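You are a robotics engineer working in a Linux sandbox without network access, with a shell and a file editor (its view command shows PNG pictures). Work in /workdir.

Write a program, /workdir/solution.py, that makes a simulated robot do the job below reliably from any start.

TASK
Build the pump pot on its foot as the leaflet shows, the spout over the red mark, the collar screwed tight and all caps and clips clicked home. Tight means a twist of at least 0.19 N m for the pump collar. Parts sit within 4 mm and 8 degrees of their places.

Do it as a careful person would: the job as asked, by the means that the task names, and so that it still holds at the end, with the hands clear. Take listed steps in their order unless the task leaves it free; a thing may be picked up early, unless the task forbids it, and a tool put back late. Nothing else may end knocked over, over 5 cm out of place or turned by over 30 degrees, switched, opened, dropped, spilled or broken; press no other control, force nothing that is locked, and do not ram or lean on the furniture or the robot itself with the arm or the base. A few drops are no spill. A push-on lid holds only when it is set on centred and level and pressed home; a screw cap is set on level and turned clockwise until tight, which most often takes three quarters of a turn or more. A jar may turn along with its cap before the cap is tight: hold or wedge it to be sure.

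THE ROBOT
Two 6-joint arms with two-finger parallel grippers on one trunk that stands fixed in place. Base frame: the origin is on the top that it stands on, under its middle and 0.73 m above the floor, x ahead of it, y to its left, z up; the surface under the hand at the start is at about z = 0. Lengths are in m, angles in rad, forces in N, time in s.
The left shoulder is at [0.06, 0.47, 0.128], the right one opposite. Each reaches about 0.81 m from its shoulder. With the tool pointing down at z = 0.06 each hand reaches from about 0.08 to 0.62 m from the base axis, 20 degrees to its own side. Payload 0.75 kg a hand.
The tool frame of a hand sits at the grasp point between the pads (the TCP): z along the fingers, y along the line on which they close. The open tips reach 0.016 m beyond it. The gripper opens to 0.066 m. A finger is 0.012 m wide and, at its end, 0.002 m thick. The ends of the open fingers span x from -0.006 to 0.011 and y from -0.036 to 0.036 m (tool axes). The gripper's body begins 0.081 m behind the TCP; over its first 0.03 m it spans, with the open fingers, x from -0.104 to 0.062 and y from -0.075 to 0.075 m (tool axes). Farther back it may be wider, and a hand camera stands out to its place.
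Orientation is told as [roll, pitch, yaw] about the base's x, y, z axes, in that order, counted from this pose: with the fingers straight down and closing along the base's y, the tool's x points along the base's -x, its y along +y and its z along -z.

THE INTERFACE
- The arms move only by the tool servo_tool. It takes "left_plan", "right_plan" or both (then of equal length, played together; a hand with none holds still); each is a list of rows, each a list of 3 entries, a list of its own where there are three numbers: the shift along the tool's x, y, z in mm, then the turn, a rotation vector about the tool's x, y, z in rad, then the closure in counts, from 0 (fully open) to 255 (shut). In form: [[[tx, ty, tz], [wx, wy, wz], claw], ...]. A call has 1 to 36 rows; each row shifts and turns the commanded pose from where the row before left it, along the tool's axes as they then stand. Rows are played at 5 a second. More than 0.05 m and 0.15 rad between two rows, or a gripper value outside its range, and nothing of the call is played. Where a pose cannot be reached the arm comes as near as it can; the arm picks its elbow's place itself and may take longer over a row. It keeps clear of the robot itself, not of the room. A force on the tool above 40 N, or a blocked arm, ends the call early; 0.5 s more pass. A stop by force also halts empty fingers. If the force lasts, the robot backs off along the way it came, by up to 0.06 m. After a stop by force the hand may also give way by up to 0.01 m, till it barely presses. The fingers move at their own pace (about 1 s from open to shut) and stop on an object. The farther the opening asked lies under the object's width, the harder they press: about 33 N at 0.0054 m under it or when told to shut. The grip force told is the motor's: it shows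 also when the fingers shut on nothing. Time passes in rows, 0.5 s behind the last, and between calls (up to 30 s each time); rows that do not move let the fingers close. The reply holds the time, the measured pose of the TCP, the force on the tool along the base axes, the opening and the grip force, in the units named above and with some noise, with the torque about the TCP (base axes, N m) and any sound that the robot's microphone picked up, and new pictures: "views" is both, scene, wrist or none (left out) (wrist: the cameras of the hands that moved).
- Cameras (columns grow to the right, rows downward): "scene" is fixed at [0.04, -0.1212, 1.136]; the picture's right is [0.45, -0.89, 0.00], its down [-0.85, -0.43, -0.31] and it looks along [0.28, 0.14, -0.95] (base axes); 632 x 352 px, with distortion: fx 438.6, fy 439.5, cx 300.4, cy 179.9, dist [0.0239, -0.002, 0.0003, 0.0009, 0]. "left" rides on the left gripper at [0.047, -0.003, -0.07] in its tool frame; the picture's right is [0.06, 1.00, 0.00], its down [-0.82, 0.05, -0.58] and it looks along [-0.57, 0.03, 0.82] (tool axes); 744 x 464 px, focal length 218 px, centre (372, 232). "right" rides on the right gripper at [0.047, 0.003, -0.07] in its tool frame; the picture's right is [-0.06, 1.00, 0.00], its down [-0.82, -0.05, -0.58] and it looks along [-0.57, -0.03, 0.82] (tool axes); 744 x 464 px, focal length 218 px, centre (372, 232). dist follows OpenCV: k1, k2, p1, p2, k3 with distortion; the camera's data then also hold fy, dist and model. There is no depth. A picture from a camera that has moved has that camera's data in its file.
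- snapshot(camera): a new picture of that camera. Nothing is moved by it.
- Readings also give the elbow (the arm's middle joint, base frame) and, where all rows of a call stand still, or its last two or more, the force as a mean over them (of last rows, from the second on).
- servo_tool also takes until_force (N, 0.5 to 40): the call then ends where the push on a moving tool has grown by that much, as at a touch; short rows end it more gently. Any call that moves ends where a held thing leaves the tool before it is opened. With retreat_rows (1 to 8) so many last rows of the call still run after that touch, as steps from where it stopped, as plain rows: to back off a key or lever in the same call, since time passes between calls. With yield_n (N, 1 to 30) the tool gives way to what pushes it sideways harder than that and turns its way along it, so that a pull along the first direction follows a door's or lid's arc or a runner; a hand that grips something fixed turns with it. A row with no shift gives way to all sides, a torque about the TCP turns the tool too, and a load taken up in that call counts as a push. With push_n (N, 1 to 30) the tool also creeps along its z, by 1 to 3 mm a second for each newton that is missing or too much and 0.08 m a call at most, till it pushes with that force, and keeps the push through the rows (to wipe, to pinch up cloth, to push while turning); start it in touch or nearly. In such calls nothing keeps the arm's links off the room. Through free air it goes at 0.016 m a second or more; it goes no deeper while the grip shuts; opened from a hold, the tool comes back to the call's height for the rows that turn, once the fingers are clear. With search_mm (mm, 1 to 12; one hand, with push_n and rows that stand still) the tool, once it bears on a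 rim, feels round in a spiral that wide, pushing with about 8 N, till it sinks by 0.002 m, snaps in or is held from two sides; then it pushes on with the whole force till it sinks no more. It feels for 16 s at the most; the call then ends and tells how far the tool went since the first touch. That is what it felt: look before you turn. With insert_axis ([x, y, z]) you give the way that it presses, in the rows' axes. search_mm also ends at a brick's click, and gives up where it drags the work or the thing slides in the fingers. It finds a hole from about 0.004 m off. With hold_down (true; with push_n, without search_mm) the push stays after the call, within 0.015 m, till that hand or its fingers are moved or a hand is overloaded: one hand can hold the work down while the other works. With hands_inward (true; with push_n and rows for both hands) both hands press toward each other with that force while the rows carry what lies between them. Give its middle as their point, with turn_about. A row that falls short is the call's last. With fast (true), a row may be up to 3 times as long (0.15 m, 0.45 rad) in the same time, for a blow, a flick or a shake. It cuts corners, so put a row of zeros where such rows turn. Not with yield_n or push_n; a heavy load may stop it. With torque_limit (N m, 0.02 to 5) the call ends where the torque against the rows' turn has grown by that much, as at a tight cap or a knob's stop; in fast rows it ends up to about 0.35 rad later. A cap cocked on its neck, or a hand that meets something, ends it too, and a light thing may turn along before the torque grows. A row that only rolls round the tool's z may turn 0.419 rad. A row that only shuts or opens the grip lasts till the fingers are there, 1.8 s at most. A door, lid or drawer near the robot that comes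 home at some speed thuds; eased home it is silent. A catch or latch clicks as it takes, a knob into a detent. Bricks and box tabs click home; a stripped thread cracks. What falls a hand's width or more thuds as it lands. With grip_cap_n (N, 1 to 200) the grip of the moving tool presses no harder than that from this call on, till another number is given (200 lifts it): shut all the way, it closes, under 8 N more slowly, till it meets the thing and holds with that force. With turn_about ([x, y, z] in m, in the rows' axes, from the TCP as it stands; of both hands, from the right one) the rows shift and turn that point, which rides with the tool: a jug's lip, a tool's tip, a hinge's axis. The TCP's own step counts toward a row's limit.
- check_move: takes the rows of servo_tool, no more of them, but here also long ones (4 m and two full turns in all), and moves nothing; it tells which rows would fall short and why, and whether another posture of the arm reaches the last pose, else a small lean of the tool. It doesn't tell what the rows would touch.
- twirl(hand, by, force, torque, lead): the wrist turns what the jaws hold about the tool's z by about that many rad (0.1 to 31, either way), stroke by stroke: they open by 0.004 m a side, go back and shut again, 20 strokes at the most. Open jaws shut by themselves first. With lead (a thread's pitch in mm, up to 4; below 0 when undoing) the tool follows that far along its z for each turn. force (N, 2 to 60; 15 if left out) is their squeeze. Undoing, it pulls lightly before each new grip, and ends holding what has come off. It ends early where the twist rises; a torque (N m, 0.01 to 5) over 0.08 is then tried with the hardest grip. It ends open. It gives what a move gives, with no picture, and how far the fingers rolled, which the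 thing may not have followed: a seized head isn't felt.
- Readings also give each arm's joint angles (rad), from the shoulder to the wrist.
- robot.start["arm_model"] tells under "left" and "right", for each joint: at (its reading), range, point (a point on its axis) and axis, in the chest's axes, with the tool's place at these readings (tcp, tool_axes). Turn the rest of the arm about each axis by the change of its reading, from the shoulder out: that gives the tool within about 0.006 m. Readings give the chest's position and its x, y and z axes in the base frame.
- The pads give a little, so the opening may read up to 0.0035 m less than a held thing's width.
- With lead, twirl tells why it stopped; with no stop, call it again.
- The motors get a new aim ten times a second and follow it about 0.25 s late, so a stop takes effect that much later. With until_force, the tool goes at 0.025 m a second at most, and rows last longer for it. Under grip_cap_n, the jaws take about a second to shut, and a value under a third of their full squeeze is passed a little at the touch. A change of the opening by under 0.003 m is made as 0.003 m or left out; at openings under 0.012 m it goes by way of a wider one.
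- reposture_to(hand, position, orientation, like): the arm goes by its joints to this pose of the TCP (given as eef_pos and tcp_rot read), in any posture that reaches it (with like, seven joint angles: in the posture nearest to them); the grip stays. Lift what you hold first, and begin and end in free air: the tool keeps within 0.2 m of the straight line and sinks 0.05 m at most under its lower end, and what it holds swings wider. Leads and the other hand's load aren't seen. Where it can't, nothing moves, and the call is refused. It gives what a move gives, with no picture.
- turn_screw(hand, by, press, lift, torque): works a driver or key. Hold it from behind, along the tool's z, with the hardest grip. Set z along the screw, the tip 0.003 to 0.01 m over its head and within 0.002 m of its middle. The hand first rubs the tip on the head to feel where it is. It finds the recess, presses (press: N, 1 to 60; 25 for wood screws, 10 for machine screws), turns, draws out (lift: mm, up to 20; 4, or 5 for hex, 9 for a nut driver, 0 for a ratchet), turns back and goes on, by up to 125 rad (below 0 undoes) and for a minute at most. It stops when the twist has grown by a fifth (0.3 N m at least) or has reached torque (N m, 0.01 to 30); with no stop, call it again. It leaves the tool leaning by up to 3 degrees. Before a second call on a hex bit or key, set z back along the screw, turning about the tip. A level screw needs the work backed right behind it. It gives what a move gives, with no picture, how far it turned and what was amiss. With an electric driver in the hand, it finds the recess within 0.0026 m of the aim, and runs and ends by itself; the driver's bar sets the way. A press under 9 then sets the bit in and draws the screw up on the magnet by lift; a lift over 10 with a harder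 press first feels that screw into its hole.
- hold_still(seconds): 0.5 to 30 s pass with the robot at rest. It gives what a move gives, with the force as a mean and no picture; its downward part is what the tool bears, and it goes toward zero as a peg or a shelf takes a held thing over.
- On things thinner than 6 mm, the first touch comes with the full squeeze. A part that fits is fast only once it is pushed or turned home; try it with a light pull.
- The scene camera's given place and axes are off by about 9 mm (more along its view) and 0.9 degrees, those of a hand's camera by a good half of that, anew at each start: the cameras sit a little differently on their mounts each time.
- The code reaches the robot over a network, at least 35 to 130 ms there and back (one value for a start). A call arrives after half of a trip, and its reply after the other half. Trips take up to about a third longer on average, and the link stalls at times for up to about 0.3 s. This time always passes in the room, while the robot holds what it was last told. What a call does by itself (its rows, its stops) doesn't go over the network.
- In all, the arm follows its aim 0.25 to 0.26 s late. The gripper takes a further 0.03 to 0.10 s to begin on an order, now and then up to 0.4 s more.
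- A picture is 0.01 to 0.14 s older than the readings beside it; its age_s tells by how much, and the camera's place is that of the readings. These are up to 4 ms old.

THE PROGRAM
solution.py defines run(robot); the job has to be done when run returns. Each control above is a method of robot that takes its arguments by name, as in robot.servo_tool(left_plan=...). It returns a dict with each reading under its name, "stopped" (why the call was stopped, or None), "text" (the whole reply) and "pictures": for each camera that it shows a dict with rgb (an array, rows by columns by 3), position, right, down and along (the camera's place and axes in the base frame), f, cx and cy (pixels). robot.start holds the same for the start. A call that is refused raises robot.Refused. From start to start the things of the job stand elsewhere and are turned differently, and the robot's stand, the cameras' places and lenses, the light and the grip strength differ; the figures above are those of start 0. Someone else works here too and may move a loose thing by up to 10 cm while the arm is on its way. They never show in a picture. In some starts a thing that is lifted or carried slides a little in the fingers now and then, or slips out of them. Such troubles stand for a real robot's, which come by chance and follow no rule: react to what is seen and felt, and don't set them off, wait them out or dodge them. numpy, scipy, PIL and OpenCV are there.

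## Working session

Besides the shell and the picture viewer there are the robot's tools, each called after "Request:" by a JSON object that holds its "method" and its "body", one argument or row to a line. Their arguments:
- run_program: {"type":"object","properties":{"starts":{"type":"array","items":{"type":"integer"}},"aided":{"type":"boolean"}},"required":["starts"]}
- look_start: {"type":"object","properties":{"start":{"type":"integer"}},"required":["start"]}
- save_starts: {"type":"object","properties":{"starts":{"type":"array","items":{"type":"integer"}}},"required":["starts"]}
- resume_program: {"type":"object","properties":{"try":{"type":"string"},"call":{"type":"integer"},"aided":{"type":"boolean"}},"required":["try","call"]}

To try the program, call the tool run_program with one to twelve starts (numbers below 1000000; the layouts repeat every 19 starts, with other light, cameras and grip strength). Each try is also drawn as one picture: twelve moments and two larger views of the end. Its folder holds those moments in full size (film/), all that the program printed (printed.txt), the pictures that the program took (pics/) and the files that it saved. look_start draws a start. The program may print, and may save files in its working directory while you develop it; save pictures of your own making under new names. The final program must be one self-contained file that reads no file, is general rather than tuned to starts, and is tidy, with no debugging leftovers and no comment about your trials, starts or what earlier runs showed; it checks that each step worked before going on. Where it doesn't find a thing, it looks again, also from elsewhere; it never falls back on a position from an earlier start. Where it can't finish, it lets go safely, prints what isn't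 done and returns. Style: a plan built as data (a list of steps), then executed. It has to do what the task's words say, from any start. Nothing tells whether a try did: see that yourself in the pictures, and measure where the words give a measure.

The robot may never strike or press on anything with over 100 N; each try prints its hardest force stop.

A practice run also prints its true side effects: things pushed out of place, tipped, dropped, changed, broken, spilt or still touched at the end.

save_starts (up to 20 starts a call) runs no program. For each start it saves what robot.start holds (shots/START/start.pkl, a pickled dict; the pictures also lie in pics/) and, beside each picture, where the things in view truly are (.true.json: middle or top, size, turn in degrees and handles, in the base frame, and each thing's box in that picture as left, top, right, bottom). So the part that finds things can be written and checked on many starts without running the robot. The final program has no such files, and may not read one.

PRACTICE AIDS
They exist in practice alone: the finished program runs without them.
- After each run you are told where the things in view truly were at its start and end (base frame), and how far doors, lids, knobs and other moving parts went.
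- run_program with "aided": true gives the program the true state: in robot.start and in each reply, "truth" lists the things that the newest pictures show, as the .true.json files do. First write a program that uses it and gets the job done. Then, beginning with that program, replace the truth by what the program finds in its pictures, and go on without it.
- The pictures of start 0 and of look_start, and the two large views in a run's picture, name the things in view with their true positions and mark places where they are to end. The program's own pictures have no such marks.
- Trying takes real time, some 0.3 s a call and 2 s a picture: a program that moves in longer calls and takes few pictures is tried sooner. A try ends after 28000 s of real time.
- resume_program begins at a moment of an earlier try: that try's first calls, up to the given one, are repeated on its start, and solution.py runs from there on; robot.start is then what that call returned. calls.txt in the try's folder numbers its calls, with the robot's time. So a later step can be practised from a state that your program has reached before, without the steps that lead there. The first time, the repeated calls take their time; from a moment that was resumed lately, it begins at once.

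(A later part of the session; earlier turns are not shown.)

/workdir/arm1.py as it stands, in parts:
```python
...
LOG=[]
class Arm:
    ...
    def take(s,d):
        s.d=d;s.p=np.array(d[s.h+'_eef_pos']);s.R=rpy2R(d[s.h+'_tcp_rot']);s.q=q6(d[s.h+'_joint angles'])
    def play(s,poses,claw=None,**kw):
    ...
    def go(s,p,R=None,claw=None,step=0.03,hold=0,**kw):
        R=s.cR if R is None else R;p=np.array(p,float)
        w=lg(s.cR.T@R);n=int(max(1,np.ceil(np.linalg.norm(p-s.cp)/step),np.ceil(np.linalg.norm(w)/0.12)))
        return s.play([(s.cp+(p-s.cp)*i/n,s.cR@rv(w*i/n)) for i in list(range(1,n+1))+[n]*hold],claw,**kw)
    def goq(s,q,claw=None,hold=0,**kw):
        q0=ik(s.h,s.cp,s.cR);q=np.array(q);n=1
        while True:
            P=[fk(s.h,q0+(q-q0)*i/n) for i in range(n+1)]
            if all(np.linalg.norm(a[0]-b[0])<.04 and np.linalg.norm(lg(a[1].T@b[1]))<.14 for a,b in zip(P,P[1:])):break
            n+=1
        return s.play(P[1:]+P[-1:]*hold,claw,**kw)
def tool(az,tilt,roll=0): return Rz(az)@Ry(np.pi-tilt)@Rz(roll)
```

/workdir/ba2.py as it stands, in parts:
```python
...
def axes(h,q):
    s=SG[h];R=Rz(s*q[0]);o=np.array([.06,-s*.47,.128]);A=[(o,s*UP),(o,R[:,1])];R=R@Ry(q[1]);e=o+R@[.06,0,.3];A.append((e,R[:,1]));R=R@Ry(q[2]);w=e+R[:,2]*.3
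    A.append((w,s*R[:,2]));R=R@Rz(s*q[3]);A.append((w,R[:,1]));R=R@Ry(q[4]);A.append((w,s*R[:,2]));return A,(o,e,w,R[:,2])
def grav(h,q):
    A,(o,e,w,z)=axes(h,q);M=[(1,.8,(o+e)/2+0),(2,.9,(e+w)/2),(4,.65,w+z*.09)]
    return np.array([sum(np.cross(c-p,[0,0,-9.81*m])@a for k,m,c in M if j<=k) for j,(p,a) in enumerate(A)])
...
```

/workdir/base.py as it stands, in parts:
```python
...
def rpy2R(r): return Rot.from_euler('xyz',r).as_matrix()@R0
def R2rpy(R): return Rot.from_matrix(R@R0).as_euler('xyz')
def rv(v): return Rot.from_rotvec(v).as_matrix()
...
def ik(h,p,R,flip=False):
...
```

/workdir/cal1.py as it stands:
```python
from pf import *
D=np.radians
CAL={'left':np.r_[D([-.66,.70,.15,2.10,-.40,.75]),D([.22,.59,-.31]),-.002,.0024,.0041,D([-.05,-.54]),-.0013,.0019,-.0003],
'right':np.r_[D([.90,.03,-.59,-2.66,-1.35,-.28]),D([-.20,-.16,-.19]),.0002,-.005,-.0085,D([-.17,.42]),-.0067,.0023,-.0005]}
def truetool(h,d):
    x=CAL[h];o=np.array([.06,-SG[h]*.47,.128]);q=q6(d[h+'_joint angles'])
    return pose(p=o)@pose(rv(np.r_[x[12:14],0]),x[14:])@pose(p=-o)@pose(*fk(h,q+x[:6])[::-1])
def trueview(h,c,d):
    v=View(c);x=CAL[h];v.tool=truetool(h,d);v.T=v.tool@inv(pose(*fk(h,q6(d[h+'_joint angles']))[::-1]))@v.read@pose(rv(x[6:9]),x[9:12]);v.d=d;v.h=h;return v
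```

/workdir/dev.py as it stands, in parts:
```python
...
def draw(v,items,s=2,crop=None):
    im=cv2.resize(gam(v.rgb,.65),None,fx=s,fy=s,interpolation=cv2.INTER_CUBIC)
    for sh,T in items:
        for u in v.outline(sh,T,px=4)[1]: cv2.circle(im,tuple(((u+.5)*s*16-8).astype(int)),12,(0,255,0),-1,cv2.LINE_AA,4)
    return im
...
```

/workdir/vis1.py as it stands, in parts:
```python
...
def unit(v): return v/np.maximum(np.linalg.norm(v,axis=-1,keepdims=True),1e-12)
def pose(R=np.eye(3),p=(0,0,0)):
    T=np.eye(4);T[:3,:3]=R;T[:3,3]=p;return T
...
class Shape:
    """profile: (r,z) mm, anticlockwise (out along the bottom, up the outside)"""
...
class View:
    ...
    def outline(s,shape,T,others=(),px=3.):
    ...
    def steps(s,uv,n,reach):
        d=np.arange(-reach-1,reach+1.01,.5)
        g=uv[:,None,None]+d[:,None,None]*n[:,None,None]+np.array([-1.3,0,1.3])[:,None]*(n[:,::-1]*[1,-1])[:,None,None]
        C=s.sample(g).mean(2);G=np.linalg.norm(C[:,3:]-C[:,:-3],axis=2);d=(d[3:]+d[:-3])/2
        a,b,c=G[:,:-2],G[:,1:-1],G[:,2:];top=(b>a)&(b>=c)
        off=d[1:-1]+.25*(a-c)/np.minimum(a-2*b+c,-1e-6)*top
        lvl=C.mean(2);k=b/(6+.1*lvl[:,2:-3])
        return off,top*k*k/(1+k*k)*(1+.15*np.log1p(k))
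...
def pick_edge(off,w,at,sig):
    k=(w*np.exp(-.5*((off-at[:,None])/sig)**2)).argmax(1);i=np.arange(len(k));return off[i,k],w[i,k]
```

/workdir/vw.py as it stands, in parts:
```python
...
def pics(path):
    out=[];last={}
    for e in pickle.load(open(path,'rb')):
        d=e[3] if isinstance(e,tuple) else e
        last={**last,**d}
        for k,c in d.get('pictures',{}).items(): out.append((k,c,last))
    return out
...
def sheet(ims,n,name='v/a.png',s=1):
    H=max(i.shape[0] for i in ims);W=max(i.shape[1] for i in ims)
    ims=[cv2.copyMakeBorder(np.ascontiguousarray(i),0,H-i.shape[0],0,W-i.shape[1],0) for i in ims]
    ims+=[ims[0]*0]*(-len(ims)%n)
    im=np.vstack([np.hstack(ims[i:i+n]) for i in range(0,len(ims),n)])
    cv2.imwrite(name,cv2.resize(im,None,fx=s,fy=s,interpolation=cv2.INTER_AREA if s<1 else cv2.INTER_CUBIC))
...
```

Request:
{"method": "run_program", "body": {
  "starts": [1],
  "aided": true
}}

```text
start 1: the program crashed; ended at 32 s after 38 calls; force stops 1, the hardest at 40 N; side effects: none; picture: runs/009_start1/film.png
truly, at the start (base frame, m): turntable foot middle [0.312, 0.067, 0.016], turned -81.0 degrees; ball ring middle [0.159, 0.042, 0.004], turned 76.0 degrees; bottom pan middle [0.146, 0.313, 0.014], turned 157.0 degrees; liner seat middle [0.18, 0.169, 0.012], turned -67.0 degrees; wide glass liner middle [0.363, 0.23, 0.067], turned 179.0 degrees; trim band middle [0.22, 0.516, 0.008], turned 157.0 degrees; neck seal middle [0.166, -0.097, 0.004], turned -69.0 degrees; riser tube middle [0.48, -0.088, 0.017], turned -19.0 degrees; pump bellows middle [0.413, -0.241, 0.014], turned 139.0 degrees; pump spring middle [0.368, -0.056, 0.014], turned 47.0 degrees; push plate middle [0.32, -0.232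, 0.014], turned -126.0 degrees; pivot cap middle [0.287, 0.368, 0.008], turned -79.0 degrees; steel jacket middle [0.409, 0.377, 0.054], turned 125.0 degrees; pot shoulder middle [0.229, -0.375, 0.041], turned 137.0 degrees; pouring spout middle [0.07, -0.072, 0.007], turned 136.0 degrees; pump collar middle [0.253, -0.111, 0.011], turned -91.0 degrees
truly, at the end (base frame, m): turntable foot middle [0.312, 0.067, 0.016], turned -81.0 degrees; ball ring middle [0.159, 0.042, 0.004], turned 76.0 degrees; bottom pan middle [0.146, 0.313, 0.014], turned 157.0 degrees; liner seat middle [0.18, 0.169, 0.012], turned -67.0 degrees; wide glass liner middle [0.363, 0.23, 0.067], turned 179.0 degrees; trim band middle [0.22, 0.516, 0.008], turned 157.0 degrees; neck seal middle [0.166, -0.097, 0.004], turned -69.0 degrees; riser tube middle [0.48, -0.088, 0.017], turned -19.0 degrees; pump bellows middle [0.413, -0.241, 0.014], turned 139.0 degrees; pump spring middle [0.368, -0.056, 0.014], turned 47.0 degrees; push plate middle [0.32, -0.232, 0.014], turned -126.0 degrees; pivot cap middle [0.287, 0.368, 0.008], turned -79.0 degrees; steel jacket middle [0.409, 0.377, 0.054], turned 125.0 degrees; pot shoulder middle [0.229, -0.375, 0.041], turned 137.0 degrees; pouring spout middle [0.07, -0.072, 0.007], turned 136.0 degrees; pump collar middle [0.253, -0.111, 0.011], turned -91.0 degrees
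6 -0.  -1.7  4. ] lag [  1. -27.  10.   9.  -5.   2.] err [ 0.1 -0.8  0. ]
0 want [-2.6 -1.   1.6  4.3  1.4 -4.5] got [-1.6 -2.4  3.8  4.3  7.6 -2.1] lag [ -0. -24.   8.   8.  -2.  -2.] err [-1.4  1.3  0. ]
-3 want [ -1.1   5.    2.8  -0.  -14.8  -2.4] got [  0.3   4.6   9.2  -0.  -22.8  -0.7] lag [-1. 11.  2.  8.  1. -1.] err [-0.7  0.  -1.6]
-6 want [-1.3  4.1 -1.5  0.  -0.6 -1.7] got [-1.1  9.2 -3.4  0.   1.2 -1.1] lag [-1.  6. -3.  8.  0. -0.] err [-0.1  0.  -1.7]
-9 want [ -0.2  -1.3   6.7  -0.  -10.4  -0.6] got [ 0.2  0.9  3.7 -0.  -7.5  0.2] lag [-1.  5.  7.  8. -4. -0.] err [ 0.  -0.3 -0.1]
-12 want [ -0.4   1.7   7.7  -0.  -11.5  -0.7] got [-0.4 -0.1  1.2 -0.  -3.1 -0.4] lag [ -1.   6.  13.   8. -11.   0.] err [ 0.3 -0.4  2.6]
-15 want [  0.1   5.8  11.1   0.  -16.8  -0.3] got [ -0.4   5.6  12.1   0.  -19.7  -0.4] lag [-1.  8. 10.  8. -6.  0.] err [ 0.3 -0.1 -0.2]
-18 want [ 0.4  4.2  3.4 -0.  -5.6  0.1] got [ 0.4  4.1  5.5 -0.  -9.5  0.4] lag [-1.  8.  8.  8. -3.  0.] err [ 0.1 -0.1 -0.5]
-21 want [ 0.1  4.2  2.4  0.  -4.6 -0.3] got [ 0.1  2.7  6.9 -0.  -9.7  0.1] lag [-1.  9.  4.  8.  1. -0.] err [-0.2  0.3 -0.6]
-21 want [-0.   1.5 -4.6  0.   5.1 -0.4] got [ 0.   1.5 -3.5  0.   7.   0. ] lag [-1.  8. -4.  8. -2. -0.] err [-0.4  0.6 -0.3]
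-21 want [-0.  -0.  -1.  -0.  -1.9 -0.4] got [-0.7  0.2 -1.7 -0.   0.6 -0.7] lag [-0.  8. -3.  8. -3.  1.] err [0.1 0.4 0.1]
-21 want [ 0.7 -0.2  0.7  0.  -2.5  0.3] got [ 3.1  1.9 -2.   0.   1.1  3.1] lag [-1.  6. -1.  8. -6. -2.] err [-0.9 -0.6 -0.2]
STOP stopped in row 7 (left hand): the force on the tool passed its limit at 40 N (the readings are from after the stop) (hand on the other arm); the commanded pose is now the measured one
Traceback (most recent call last):
  File "solution.py", line 77, in run
    c=np.where(mv,qt+lag[s,J],c);a.play([fk(h,c)]);q2=ik(h,a.p,a.R)
                                 ~~~~~~^^^^^^^^^^^
  File "solution.py", line 53, in play
    d=s.r.servo_tool(**{s.h+'_plan':rows},**(kw if k+36>=len(poses) else {}));s.take(d)
Refused: row 1 steps farther than a row can; nothing moved
```

```bash
cd /workdir && cat runs/009*/printed.txt | head -36 | sed 's/  */ /g'
```

```text
0 want [ -2.9 10.4 48.1 7.7 -60.6 -10.1] got [ 0.4 9.7 49.9 1.3 -63.6 -4.4] lag [ -7. 9. 4. 13. -2. -11.] err [-0.2 -0.3 -0.1]
0 want [-3.3 0.7 -1.8 6.5 3. -5.7] got [-1.3 1.4 1.1 3.6 4.5 -2.5] lag [ -8. 7. -9. 14. 3. -12.] err [-0.8 0.5 -1.4]
0 want [-2. -0.6 -2.8 2.8 -1.6 -3.1] got [-4.1 1. -3.3 5.3 -4.7 -4.9] lag [-6. 6. -7. 11. 0. -9.] err [ 0.9 -0.4 -0.4]
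0 want [ 2.1 -1.6 0.5 -2.4 3.1 1.8] got [ 4.9 -1.7 2.7 -6.4 -3.1 -7.3] lag [ 1. 8. -10. -1. 10. -2.] err [-0.1 -0.9 -0.4]
0 want [-2.8 0.1 -2.2 4. 6.2 9.1] got [-3.9 1.2 -1.8 4.7 6.7 16.5] lag [-5. 7. -8. 11. 8. -0.] err [ 0.3 0.3 -0.7]
0 want [ 1.1 -1.1 -0.4 -0.7 -0.5 -7.4] got [ 4. 0.6 -0.7 4.4 1.1 -8.3] lag [-1. 6. -7. 7. 7. -9.] err [-2. -1.1 -0.8]
0 want [-2.8 -1.7 0.2 -5. -1.6 0.8] got [-5.9 0.2 -1. -5. 0.8 -5.7] lag [-2. 6. -6. -2. -3. -3.] err [ 1.2 0.8 -0.6]
-3 want [ 3.1 -1.2 10.2 -0. -12. 6.6] got [ 4.9 -0.4 12.9 -8.8 -10.5 7. ] lag [-2. 6. 2. 7. -4. 1.] err [ 0.2 1.1 -1.4]
-6 want [ -1.9 0.1 6.1 8.8 -11.2 -0.4] got [ -3.4 -0.7 7.3 14.5 -13.7 2.8] lag [-2. 7. 2. 6. -1. -1.] err [-0.2 -0.3 0.1]
-9 want [ 1.6 1.8 7.5 -5.8 -7.3 -3.2] got [ -0.5 1.3 6.5 -10.3 -7.9 -13.7] lag [ 1. 6. 3. 2. -1. 1.] err [1.7 0.7 0.6]
-12 want [ 2.1 1.5 9.6 4.5 -9. 10.5] got [ 1.9 0.8 5.5 7.3 -4.2 7.6] lag [ 0. 5. 7. 4. -6. 4.] err [-0.4 -0.2 1.5]
-15 want [ 0.1 1.8 12.5 -2.8 -14.4 3. ] got [-0.1 -1.1 6.7 -2.1 -9.6 0.8] lag [ 0. 6. 11. 0. -9. 4.] err [ 0.1 -0.2 3.2]
-18 want [ 0.2 4.2 14.2 -0.7 -14.4 2.2] got [ 0.3 1. 21.8 -0.1 -22.8 0.3] lag [ 0. 12. 2. 0. 0. 3.] err [-0.3 0.2 -0.7]
-21 want [-0.1 4.6 0.6 -0.6 -1.2 1.9] got [-0.1 1.2 3.7 0. -4.9 -0.1] lag [ 0. 14. -2. 0. 2. 3.] err [-0.2 0.1 0.7]
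-21 want [-0. 3.4 -3.2 -0.6 3.8 2. ] got [-0.3 6. -1.4 0.1 11.4 -0.4] lag [ 1. 11. -10. 0. 0. 4.] err [-0.9 1.5 -2.3]
-21 want [ 0.3 -2.6 -1.8 -0.7 -7.6 2.3] got [ 0.7 1.1 -4.7 -4. -1.5 0.4] lag [ -0. -24. -6. 4. -6. 3.] err [ 0.2 0.5 -1.1]
-21 want [-0.4 -3.7 2.9 3.3 -6.1 1.9] got [-0.7 -1. 0.6 0.2 -5.6 -0.7] lag [ 1. -25. 7. 8. -4. 4.] err [ 0.9 -0.1 -0.5]
0 want [ -2.9 35.4 43.5 3.1 -57.9 0.8] got [ -3. 29.2 47.2 5.3 -60.4 0.3] lag [-4. 14. 2. 5. -2. 0.] err [-0.5 0.1 1.7]
0 want [ 0.1 6.2 -3.7 -2.1 2.5 0.5] got [-1.6 8.1 -1.7 -5.4 3.6 1.4] lag [-2. 10. -8. -2. 4. -1.] err [ 0.6 1.5 -1.4]
0 want [ 1.6 -1.9 -2. 3.2 -1.1 -0.9] got [ 3.4 2.3 -6.1 0. 1.8 3.4] lag [ 2. 8. -3. 9. -6. -4.] err [ 0.1 -0.5 -0.7]
0 want [-1.8 -4.2 4.1 3.2 -2.9 -4.3] got [ -8.3 0.8 -0.6 7.5 -1.2 -11.9] lag [ 3. -25. 8. 3. -7. 3.] err [ 2.2 0.4 -0.9]
0 want [ 6.5 -5. 4.7 -4.3 -1.7 7.6] got [ 5.1 -2.1 1.5 -8.6 -1.5 8.2] lag [ 4. -26. 10. 2. -7. 6.] err [ 1.6 0.1 -0.4]
0 want [ 1.4 -2.9 3.2 4.3 -0.3 -0.6] got [ 4. -1.9 1.6 -0. -1.7 4. ] lag [ 1. -27. 10. 9. -5. 2.] err [ 0.1 -0.8 0. ]
0 want [-2.6 -1. 1.6 4.3 1.4 -4.5] got [-1.6 -2.4 3.8 4.3 7.6 -2.1] lag [ -0. -24. 8. 8. -2. -2.] err [-1.4 1.3 0. ]
-3 want [ -1.1 5. 2.8 -0. -14.8 -2.4] got [ 0.3 4.6 9.2 -0. -22.8 -0.7] lag [-1. 11. 2. 8. 1. -1.] err [-0.7 0. -1.6]
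-6 want [-1.3 4.1 -1.5 0. -0.6 -1.7] got [-1.1 9.2 -3.4 0. 1.2 -1.1] lag [-1. 6. -3. 8. 0. -0.] err [-0.1 0. -1.7]
-9 want [ -0.2 -1.3 6.7 -0. -10.4 -0.6] got [ 0.2 0.9 3.7 -0. -7.5 0.2] lag [-1. 5. 7. 8. -4. -0.] err [ 0. -0.3 -0.1]
-12 want [ -0.4 1.7 7.7 -0. -11.5 -0.7] got [-0.4 -0.1 1.2 -0. -3.1 -0.4] lag [ -1. 6. 13. 8. -11. 0.] err [ 0.3 -0.4 2.6]
-15 want [ 0.1 5.8 11.1 0. -16.8 -0.3] got [ -0.4 5.6 12.1 0. -19.7 -0.4] lag [-1. 8. 10. 8. -6. 0.] err [ 0.3 -0.1 -0.2]
-18 want [ 0.4 4.2 3.4 -0. -5.6 0.1] got [ 0.4 4.1 5.5 -0. -9.5 0.4] lag [-1. 8. 8. 8. -3. 0.] err [ 0.1 -0.1 -0.5]
-21 want [ 0.1 4.2 2.4 0. -4.6 -0.3] got [ 0.1 2.7 6.9 -0. -9.7 0.1] lag [-1. 9. 4. 8. 1. -0.] err [-0.2 0.3 -0.6]
-21 want [-0. 1.5 -4.6 0. 5.1 -0.4] got [ 0. 1.5 -3.5 0. 7. 0. ] lag [-1. 8. -4. 8. -2. -0.] err [-0.4 0.6 -0.3]
-21 want [-0. -0. -1. -0. -1.9 -0.4] got [-0.7 0.2 -1.7 -0. 0.6 -0.7] lag [-0. 8. -3. 8. -3. 1.] err [0.1 0.4 0.1]
-21 want [ 0.7 -0.2 0.7 0. -2.5 0.3] got [ 3.1 1.9 -2. 0. 1.1 3.1] lag [-1. 6. -1. 8. -6. -2.] err [-0.9 -0.6 -0.2]
STOP stopped in row 7 (left hand): the force on the tool passed its limit at 40 N (the readings are from after the stop) (hand on the other arm); the commanded pose is now the measured one
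Traceback (most recent call last):
```

```bash
cd /workdir && cat > t.py <<'E'
from cal1 import *
exec(open('ba2.py').read().split('def axes')[1].split('def predict')[0].join(['def axes','']))
for run in('007_start1','005_start0','006_start3'):
  L=[e for e in pickle.load(open('runs/%s/LOG.pkl'%run,'rb')) if isinstance(e,tuple)]
  rows=[]
  for h,cp,cR,d in L:
    if d['stopped']: continue
    p=np.array(d[h+'_eef_pos']);q=ik(h,p,rpy2R(d[h+'_tcp_rot']));c=ik(h,cp,cR)
    if q is None or c is None or abs(q-c).max()>.06: continue
    A,_=axes(h,q);tau=[np.cross(a,p-o)@d[h+'_force']+a@d[h+'_ft_torque'] for o,a in A]
    rows.append(np.r_[c-q,tau,grav(h,q)])
  R=np.array(rows);print(run,len(R))
  if len(R)<20: continue
  for j in range(6):
    A=np.c_[np.ones(len(R)),R[:,j],R[:,12+j]];x=np.linalg.lstsq(A,R[:,6+j],rcond=None)[0];print(j,x,'res',np.std(A@x-R[:,6+j]).round(3),'std',R[:,6+j].std().round(3),'lagstd',(R[:,j].std()*1e3).round(1))
E
python t.py; python - <<'E'
import pickle
print(pickle.load(open('/workdir/shots/1/start.pkl','rb'))['arm_model'].keys())
E
```

```text
007_start1 183
0 [0.031 2.574 0.   ] res 0.403 std 0.403 lagstd 6.8
1 [  0.023 -26.66    0.004] res 0.535 std 0.687 lagstd 16.1
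2 [  0.612 -60.597  -0.25 ] res 0.841 std 1.065 lagstd 11.0
3 [-0.022  1.407  0.134] res 0.21 std 0.214 lagstd 10.7
4 [-0.085  1.324 -0.475] res 0.686 std 0.693 lagstd 8.0
5 [0.    0.038 0.   ] res 0.026 std 0.026 lagstd 11.8
dict_keys(['left', 'right'])Traceback (most recent call last):
  File "/workdir/t.py", line 4, in <module>
    L=[e for e in pickle.load(open('runs/%s/LOG.pkl'%run,'rb')) if isinstance(e,tuple)]
                              ~~~~^^^^^^^^^^^^^^^^^^^^^^^^^^^^
FileNotFoundError: [Errno 2] No such file or directory: 'runs/005_start0/LOG.pkl'
```

```bash
cd /workdir && cat > ex5.py <<'E'
def run(robot):
    h='left';a=Arm(robot,h);OUT=[]
    def rep(tag):
        q=ik(h,a.p,a.R);c=ik(h,a.cp,a.cR)
        print('%-6s'%tag,'p',(a.p*1e3).round(1),'lag',((c-q)*1e3).round(0),'F',a.d['left_force'],a.d['left_ft_torque']);OUT.append((tag,q,c,a.d))
    az=np.arctan2(.17-.47,.27-.06)
    R=tool(az,0);p=np.array([.265,.17,.06])
    a.goq(ik(h,p+[0,0,.15],R),claw=255);a.go(p,hold=3);rep('hover')
    for z in(25,18,14,10,6,2,-3,-8,-14,-20,-10,0,10,20,40):
        a.go([p[0],p[1],z/1e3],hold=2);rep('z%d'%z)
        if a.d['stopped']:break
    a.go([p[0],p[1],.03],hold=2);rep('hover')
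    a.go([p[0],p[1],0],until_force=4,step=.003);rep('until');print(a.d['text'][:300])
    for f in(8,20):
        a.play([(a.cp,a.cR)]*10,push_n=f);rep('push');print([l for l in a.d['text'].split('\n') if not l.startswith(('left_','right_','chest'))],[k for k in a.d if not k.startswith(('left_','right_'))])
        a.play([(a.cp,a.cR)]*3);rep('after')
    a.go(a.cp+[0,0,.06],hold=3);rep('up')
    a.take(robot.reposture_to(hand=h,position=list(p),orientation=list(R2rpy(R))));a.cp,a.cR=p,R;rep('repos');print(a.d['clock'])
    a.go(p+[0,0,.2],hold=2);rep('up')
    for t in(.6,1.0,1.4):
        a.goq(ik(h,[.33,.12,.2],tool(az,t),t>1.2 and 0) if t<.7 else ik(h,a.cp,a.cR,t>1.2)*[1,1,1,1,0,1]+[0,0,0,0,1,0]*np.array(-.2 if t<1.2 else -.6),hold=2) if t<1.2 else None
        print(a.q,a.d['stopped'])
    pickle.dump(OUT,open('OUT.pkl','wb'))
E
cat base.py arm1.py ex5.py > solution.py
```

```text
(no output)
```

Request:
{"method": "run_program", "body": {
  "starts": [1],
  "aided": true
}}

```text
start 1: the program ran to its end; ended at 34 s after 21 calls; force stops 1, the hardest at 40 N; side effects: none; picture: runs/010_start1/film.png
truly, at the start (base frame, m): turntable foot middle [0.312, 0.067, 0.016], turned -81.0 degrees; ball ring middle [0.159, 0.042, 0.004], turned 76.0 degrees; bottom pan middle [0.146, 0.313, 0.014], turned 157.0 degrees; liner seat middle [0.18, 0.169, 0.012], turned -67.0 degrees; wide glass liner middle [0.363, 0.23, 0.067], turned 179.0 degrees; trim band middle [0.22, 0.516, 0.008], turned 157.0 degrees; neck seal middle [0.166, -0.097, 0.004], turned -69.0 degrees; riser tube middle [0.48, -0.088, 0.017], turned -19.0 degrees; pump bellows middle [0.413, -0.241, 0.014], turned 139.0 degrees; pump spring middle [0.368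, -0.056, 0.014], turned 47.0 degrees; push plate middle [0.32, -0.232, 0.014], turned -126.0 degrees; pivot cap middle [0.287, 0.368, 0.008], turned -79.0 degrees; steel jacket middle [0.409, 0.377, 0.054], turned 125.0 degrees; pot shoulder middle [0.229, -0.375, 0.041], turned 137.0 degrees; pouring spout middle [0.07, -0.072, 0.007], turned 136.0 degrees; pump collar middle [0.253, -0.111, 0.011], turned -91.0 degrees
truly, at the end (base frame, m): turntable foot middle [0.312, 0.067, 0.016], turned -81.0 degrees; ball ring middle [0.159, 0.042, 0.004], turned 76.0 degrees; bottom pan middle [0.146, 0.313, 0.014], turned 157.0 degrees; liner seat middle [0.18, 0.169, 0.012], turned -67.0 degrees; wide glass liner middle [0.38, 0.237, 0.067], turned 171.0 degrees; trim band middle [0.22, 0.516, 0.008], turned 157.0 degrees; neck seal middle [0.166, -0.097, 0.004], turned -69.0 degrees; riser tube middle [0.48, -0.088, 0.017], turned -19.0 degrees; pump bellows middle [0.413, -0.241, 0.014], turned 139.0 degrees; pump spring middle [0.368, -0.056, 0.014], turned 47.0 degrees; push plate middle [0.32, -0.232, 0.014], turned -126.0 degrees; pivot cap middle [0.287, 0.368, 0.008], turned -79.0 degrees; steel jacket middle [0.409, 0.377, 0.054], turned 125.0 degrees; pot shoulder middle [0.229, -0.375, 0.041], turned 137.0 degrees; pouring spout middle [0.07, -0.072, 0.007], turned 136.0 degrees; pump collar middle [0.253, -0.111, 0.011], turned -91.0 degrees
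49.  14.  13.   1.  -7.] F [-6.3, -2.7, 23.6] [1.12, -1.77, 0.22]
z-3    p [269.  155.6  22.7] lag [-18.  57.  20.  14.  -2.  -3.] F [-8.1, -2.8, 28.1] [1.36, -2.16, 0.16]
STOP stopped in row 3 (left hand): the force on the tool passed its limit at 40 N (the readings are from after the stop); the commanded pose is now the measured one
z-8    p [268.5 155.8  18.1] lag [0. 0. 0. 0. 0. 0.] F [-1.2, -0.4, 2.2] [0.03, 0.05, 0.02]
hover  p [266.2 169.9  23.3] lag [  2. -21.   4.   1.   8.   3.] F [1.9, -3.5, -1.8] [-0.12, -0.13, -0.03]
STOP stopped in row 8 (left hand): the force on the tool changed by as much as was asked; the commanded pose now lies on the row's line, as far along as the tool got
until  p [267.7 168.3  17.8] lag [0. 0. 0. 0. 0. 0.] F [-0.2, 0.2, 3.3] [-0.02, -0.05, -0.01]
clock: 17.0
left_eef_pos: [0.2677, 0.1683, 0.0178]
left_tcp_rot: [0.002, -0.086, -0.979]
left_force: [-0.2, 0.2, 3.3]
left_ft_torque: [-0.02, -0.05, -0.01]
left_width: 0.0
left_gripper_force: 0.1
left_joint angles: [0.969, 0.204, 0.0, 2.065, -0.002, 0.787, -0.01]
left_elbow: [0.128, 0.372, 0.4103]
r
push   p [267.6 168.2  17.8] lag [-0.  0. -1.  0.  1. -0.] F [-2.3, 3.2, 9.1] [0.29, 0.14, 0.01]
['clock: 19.6', "left joints allow a turn about the tool's z of: [2.967, -2.967]", 'stops so far: 1, the hardest at 40 N'] ['stopped', 'text', 'clock', "left joints allow a turn about the tool's z of", 'chest position', 'chest axes', 'stops so far', 'truth', 'pictures']
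after  p [267.6 168.2  17.8] lag [-0.  0. -1.  0.  1. -0.] F [-3.6, 2.4, 10.6] [0.27, 0.18, -0.01]
push   p [267.5 168.2  17.8] lag [-1.  2. -4.  0.  7. -1.] F [-6.3, 9.7, 24.3] [0.51, 0.36, 0.0]
['clock: 23.3', "left joints allow a turn about the tool's z of: [2.967, -2.967]", 'stops so far: 1, the hardest at 40 N'] ['stopped', 'text', 'clock', "left joints allow a turn about the tool's z of", 'chest position', 'chest axes', 'stops so far', 'truth', 'pictures']
after  p [267.5 168.2  17.8] lag [-1.  2. -4.  0.  7. -1.] F [-6.8, 10.6, 25.1] [0.54, 0.38, 0.0]
up     p [267.7 169.3  58.8] lag [  1. -43. -14.   1.  34.   0.] F [-0.6, 0.5, -3.6] [-0.11, -0.12, 0.01]
repos  p [263.5 172.9  56.6] lag [  0.  -1. -12.   2.   6.   1.] F [-2.7, 3.6, -0.3] [-0.09, -0.05, -0.02]
26.9
up     p [266.1 165.4 247.3] lag [ -7. -34.  -1.   4.   2.  -5.] F [-0.2, 0.6, -3.6] [-0.11, -0.1, 0.02]
[ 0.899 -0.04   1.868  0.047  0.757 -0.084] None
[ 0.888 -0.047  1.878  0.019 -0.192 -0.058] None
[ 0.888 -0.047  1.878  0.019 -0.192 -0.058] None
```

```bash
cd /workdir && cat runs/010*/printed.txt | head -8 | sed 's/  */ /g'
```

```text
hover p [265.2 168.6 65.3] lag [-3. 13. 2. 4. -1. -5.] F [0.2, -0.5, 2.7] [0.09, 0.14, 0.01]
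z25 p [265.2 168. 31.2] lag [-4. 15. 3. 4. -4. -5.] F [0.2, -1.2, 2.0] [0.06, 0.13, 0.01]
z18 p [266.8 166.9 26.2] lag [-4. 18. 6. 7. -4. -6.] F [-2.2, -1.0, 7.6] [0.38, -0.45, 0.03]
z14 p [267.5 165.5 24.4] lag [-4. 23. 9. 7. -4. -4.] F [-2.2, -1.0, 12.2] [0.65, -0.93, 0.11]
z10 p [268.4 162.9 24.3] lag [-7. 30. 13. 10. -4. -9.] F [-5.7, -1.2, 17.2] [0.79, -1.37, 0.22]
z6 p [269. 160.6 23.9] lag [-9. 39. 14. 10. 0. -7.] F [-5.4, -3.5, 21.9] [0.98, -1.63, 0.23]
z2 p [268.9 159.2 23.2] lag [-13. 49. 14. 13. 1. -7.] F [-6.3, -2.7, 23.6] [1.12, -1.77, 0.22]
z-3 p [269. 155.6 22.7] lag [-18. 57. 20. 14. -2. -3.] F [-8.1, -2.8, 28.1] [1.36, -2.16, 0.16]
```

```bash
cd /workdir && cat > t.py <<'E'
from cal1 import *
exec(open('ba2.py').read().split('def axes')[1].split('def predict')[0].join(['def axes','']))
h='left'
for tag,q,c,d in pickle.load(open('runs/010_start1/OUT.pkl','rb')):
    p=np.array(d[h+'_eef_pos']);A,_=axes(h,q);tau=np.array([np.cross(a,p-o)@d[h+'_force']+a@d[h+'_ft_torque'] for o,a in A])
    print('%-6s'%tag,((c-q)*1e3).round(0),(-tau).round(2),truetool(h,d)[2,3].round(4))
print(pickle.load(open('/workdir/shots/1/start.pkl','rb'))['arm_model']['left'])
E
python t.py
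```

```text
hover  [-3. 13.  2.  4. -1. -5.] [-0.03  0.86  0.74 -0.08 -0.04 -0.01] 0.0619
z25    [-4. 15.  3.  4. -4. -5.] [-0.18  0.71  0.78 -0.14  0.1  -0.01] 0.0277
z18    [-4. 18.  6.  7. -4. -6.] [-0.84  2.69  1.63  0.08 -0.11 -0.02] 0.0225
z14    [-4. 23.  9.  7. -4. -4.] [-0.77  4.44  2.8   0.47 -0.03 -0.08] 0.0214
z10    [-7. 30. 13. 10. -4. -9.] [-1.78  6.27  3.5   0.31 -0.19 -0.16] 0.0208
z6     [-9. 39. 14. 10.  0. -7.] [-2.17  8.26  5.49  0.41  0.3  -0.13] 0.0204
z2     [-13.  49.  14.  13.   1.  -7.] [-2.3   8.75  5.45  0.54  0.09 -0.09] 0.02
z-3    [-18.  57.  20.  14.  -2.  -3.] [-2.97 10.44  6.31  0.73  0.04  0.03] 0.0192
z-8    [0. 0. 0. 0. 0. 0.] [-0.44  0.74  0.37 -0.21 -0.09 -0.02] 0.0143
hover  [  2. -21.   4.   1.   8.   3.] [-0.18 -0.07  1.26 -0.01  0.94  0.03] 0.0195
until  [0. 0. 0. 0. 0. 0.] [-0.03  1.22  0.75  0.02  0.05  0.01] 0.0145
push   [-0.  0. -1.  0.  1. -0.] [-0.02  2.58  0.39  0.02 -0.95 -0.01] 0.0145
after  [-0.  0. -1.  0.  1. -0.] [-0.6   3.12  0.72 -0.22 -0.94  0.01] 0.0145
push   [-1.  2. -4.  0.  7. -1.] [ 0.11  7.    0.86  0.04 -2.49 -0.  ] 0.0151
after  [-1.  2. -4.  0.  7. -1.] [ 0.15  7.15  0.62  0.05 -2.71  0.  ] 0.0151
up     [  1. -43. -14.   1.  34.   0.] [-0.07 -1.21 -1.07 -0.01 -0.04 -0.01] 0.0555
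repos  [  0.  -1. -12.   2.   6.   1.] [-0.09 -0.33 -1.58 -0.03 -0.8   0.02] 0.0529
up     [ -7. -34.  -1.   4.   2.  -5.] [ 0.08 -1.1  -1.01  0.05  0.05 -0.02] 0.244
{'at': [0.71122, 0.13753, 0.0, 1.45822, 0.00017, 1.55683, 0.71017], 'range': [[-3.05433, 3.05433], [-1.81514, 1.22173], [0.0, 0.0], [0.03491, 3.10669], [-3.05433, 3.05433], [-1.8326, 2.19911], [-3.05433, 3.05433]], 'point': [[0.06, 0.47, -0.048], [0.06, 0.47, 0.0], [0.06, 0.47, 0.0], [0.1358, 0.4046, 0.289], [0.2873, 0.2741, 0.284], [0.363, 0.2088, 0.2815], [0.3621, 0.2096, 0.1768]], 'axis': [[0.0, 0.0, -1.0], [0.6528, 0.7575, 0.0], [0.0, 0.0, 0.0], [0.6528, 0.7575, 0.0], [-0.7573, 0.6526, 0.025], [0.6528, 0.7575, -0.0002], [0.0086, -0.0071, 0.9999]], 'slides': [False, False, False, False, False, False, False], 'tcp': [0.3614, 0.2103, 0.0818], 'tool_axes': [[-1.0, 0.0003, 0.0078], [0.0004, 1.0, 0.0071], [-0.0078, 0.0071, -0.9999]]}
```

```bash
cd /workdir
cat > t.py <<'E'
from cal1 import *
P=pics('runs/006_start1/LOG.pkl')
V=[]
for i in range(9):
    h,c,d=P[i];v=trueview(h,c,d);v.T=inv(truetool('left',d))@v.T;v.w=d['left_width']*1e3;V.append(v)
print(V[3].T,[v.w for v in V])
def finger(x,w):
    zt,x0,x1,yi,yo,xa,xb,yi1,yo1=x[:9]
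    return [[(a,s*(w/2+b),zt) for a in(x0,x1) for b in(yi,yo)]+[(a,s*(w/2+b),-32) for a in(xa,xb) for b in(yi1,yo1)] for s in(-1,1)]
x=np.array([14,-1,8,0,1.2,-20,16,3.5,23,0,0,0,0,0,0.])
def mk(x,v,own): return Shape([],finger(x,v.w)),(pose(rv(D(x[9:12])),x[12:15]/1e3) if own else pose())
# one fit over views with their own widths
for sig in(5,4,3,2,1.5,1,1):
    JJ=[];O=[];W=[]
    for k,v in enumerate(V):
        own=3<=k<=7;S,T=mk(x,v,own);p,uv,n,sil,I=v.outline(S,T,px=2.5);m=(p[:,2]>-.028)&sil;p,uv,n=p[m],uv[m],n[m]
        o,w=pick_edge(*v.steps(uv,n,int(sig*2.5)+1),np.zeros(len(p)),sig);w=w/(1+(o/sig*1.5)**2)**2;J=[]
        for j in range(len(x)):
            y=x.copy();y[j]+=.05;_,u2,n2,*_=v.outline(*mk(y,v,own),px=2.5);d,i=cKDTree(np.c_[u2,n2*20]).query(np.c_[uv,n*20]);J.append(((u2[i]-uv)*unit(n2[i]+n)).sum(1)*(d<3)/.05)
        JJ.append(np.array(J).T);O.append(o);W.append(w)
    J,o,w=map(np.concatenate,(JJ,O,W));J=np.clip(J,-15,15);pr=np.r_[[1]*9,[30,30,3],[5]*3]
    x+=np.linalg.solve(J.T@(J*w[:,None])+np.diag(pr)*2,J.T@(w*o)-pr*np.r_[[0]*9,x[9:]])
    print(x.round(1),(abs(o)<1).mean().round(2),np.median(abs(o)).round(2))
ims=[draw(V[k],[mk(x,V[k],1)],2)[300:900,380:1120] for k in(3,5,6,7)]
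sheet(ims,2)
E
python t.py
```

```text
[[ 0.072 -0.818 -0.57   0.043]
 [ 0.997  0.056  0.046 -0.005]
 [-0.006 -0.572  0.82  -0.067]
 [ 0.     0.     0.     1.   ]] [65.9, 65.9, 65.9, 65.9, 50.0, 35.0, 19.0, 0.0, 0.0]
[ 14.   -1.4   8.1  -0.3   1.1 -18.   16.4   3.4  22.2   0.1  -0.1  -0.4   0.9  -0.4   0.5] 0.25 2.74
[ 14.2  -1.9   8.   -0.4   0.9 -17.3  16.9   3.5  21.7   0.2  -0.1  -1.3   1.2  -0.7   0.9] 0.47 1.11
[ 14.3  -2.    8.   -0.3   0.7 -17.2  17.1   3.5  21.3   0.1  -0.1  -1.4   1.2  -0.7   1.1] 0.74 0.52
[ 14.6  -2.1   8.   -0.3   0.5 -17.1  17.3   3.5  21.1   0.1  -0.1  -1.4   1.2  -0.7   1. ] 0.77 0.54
[ 14.9  -2.2   8.1  -0.2   0.2 -17.   17.4   3.4  21.    0.1  -0.1  -1.3   1.1  -0.7   1. ] 0.79 0.48
[ 15.5  -2.1   8.2  -0.1   0.  -16.9  17.7   3.4  20.9   0.1  -0.1  -1.3   0.9  -0.7   0.8] 0.85 0.4
[ 15.9  -2.1   8.3  -0.   -0.2 -16.6  17.9   3.4  21.    0.1  -0.   -1.2   0.8  -0.7   0.6] 0.85 0.36
```

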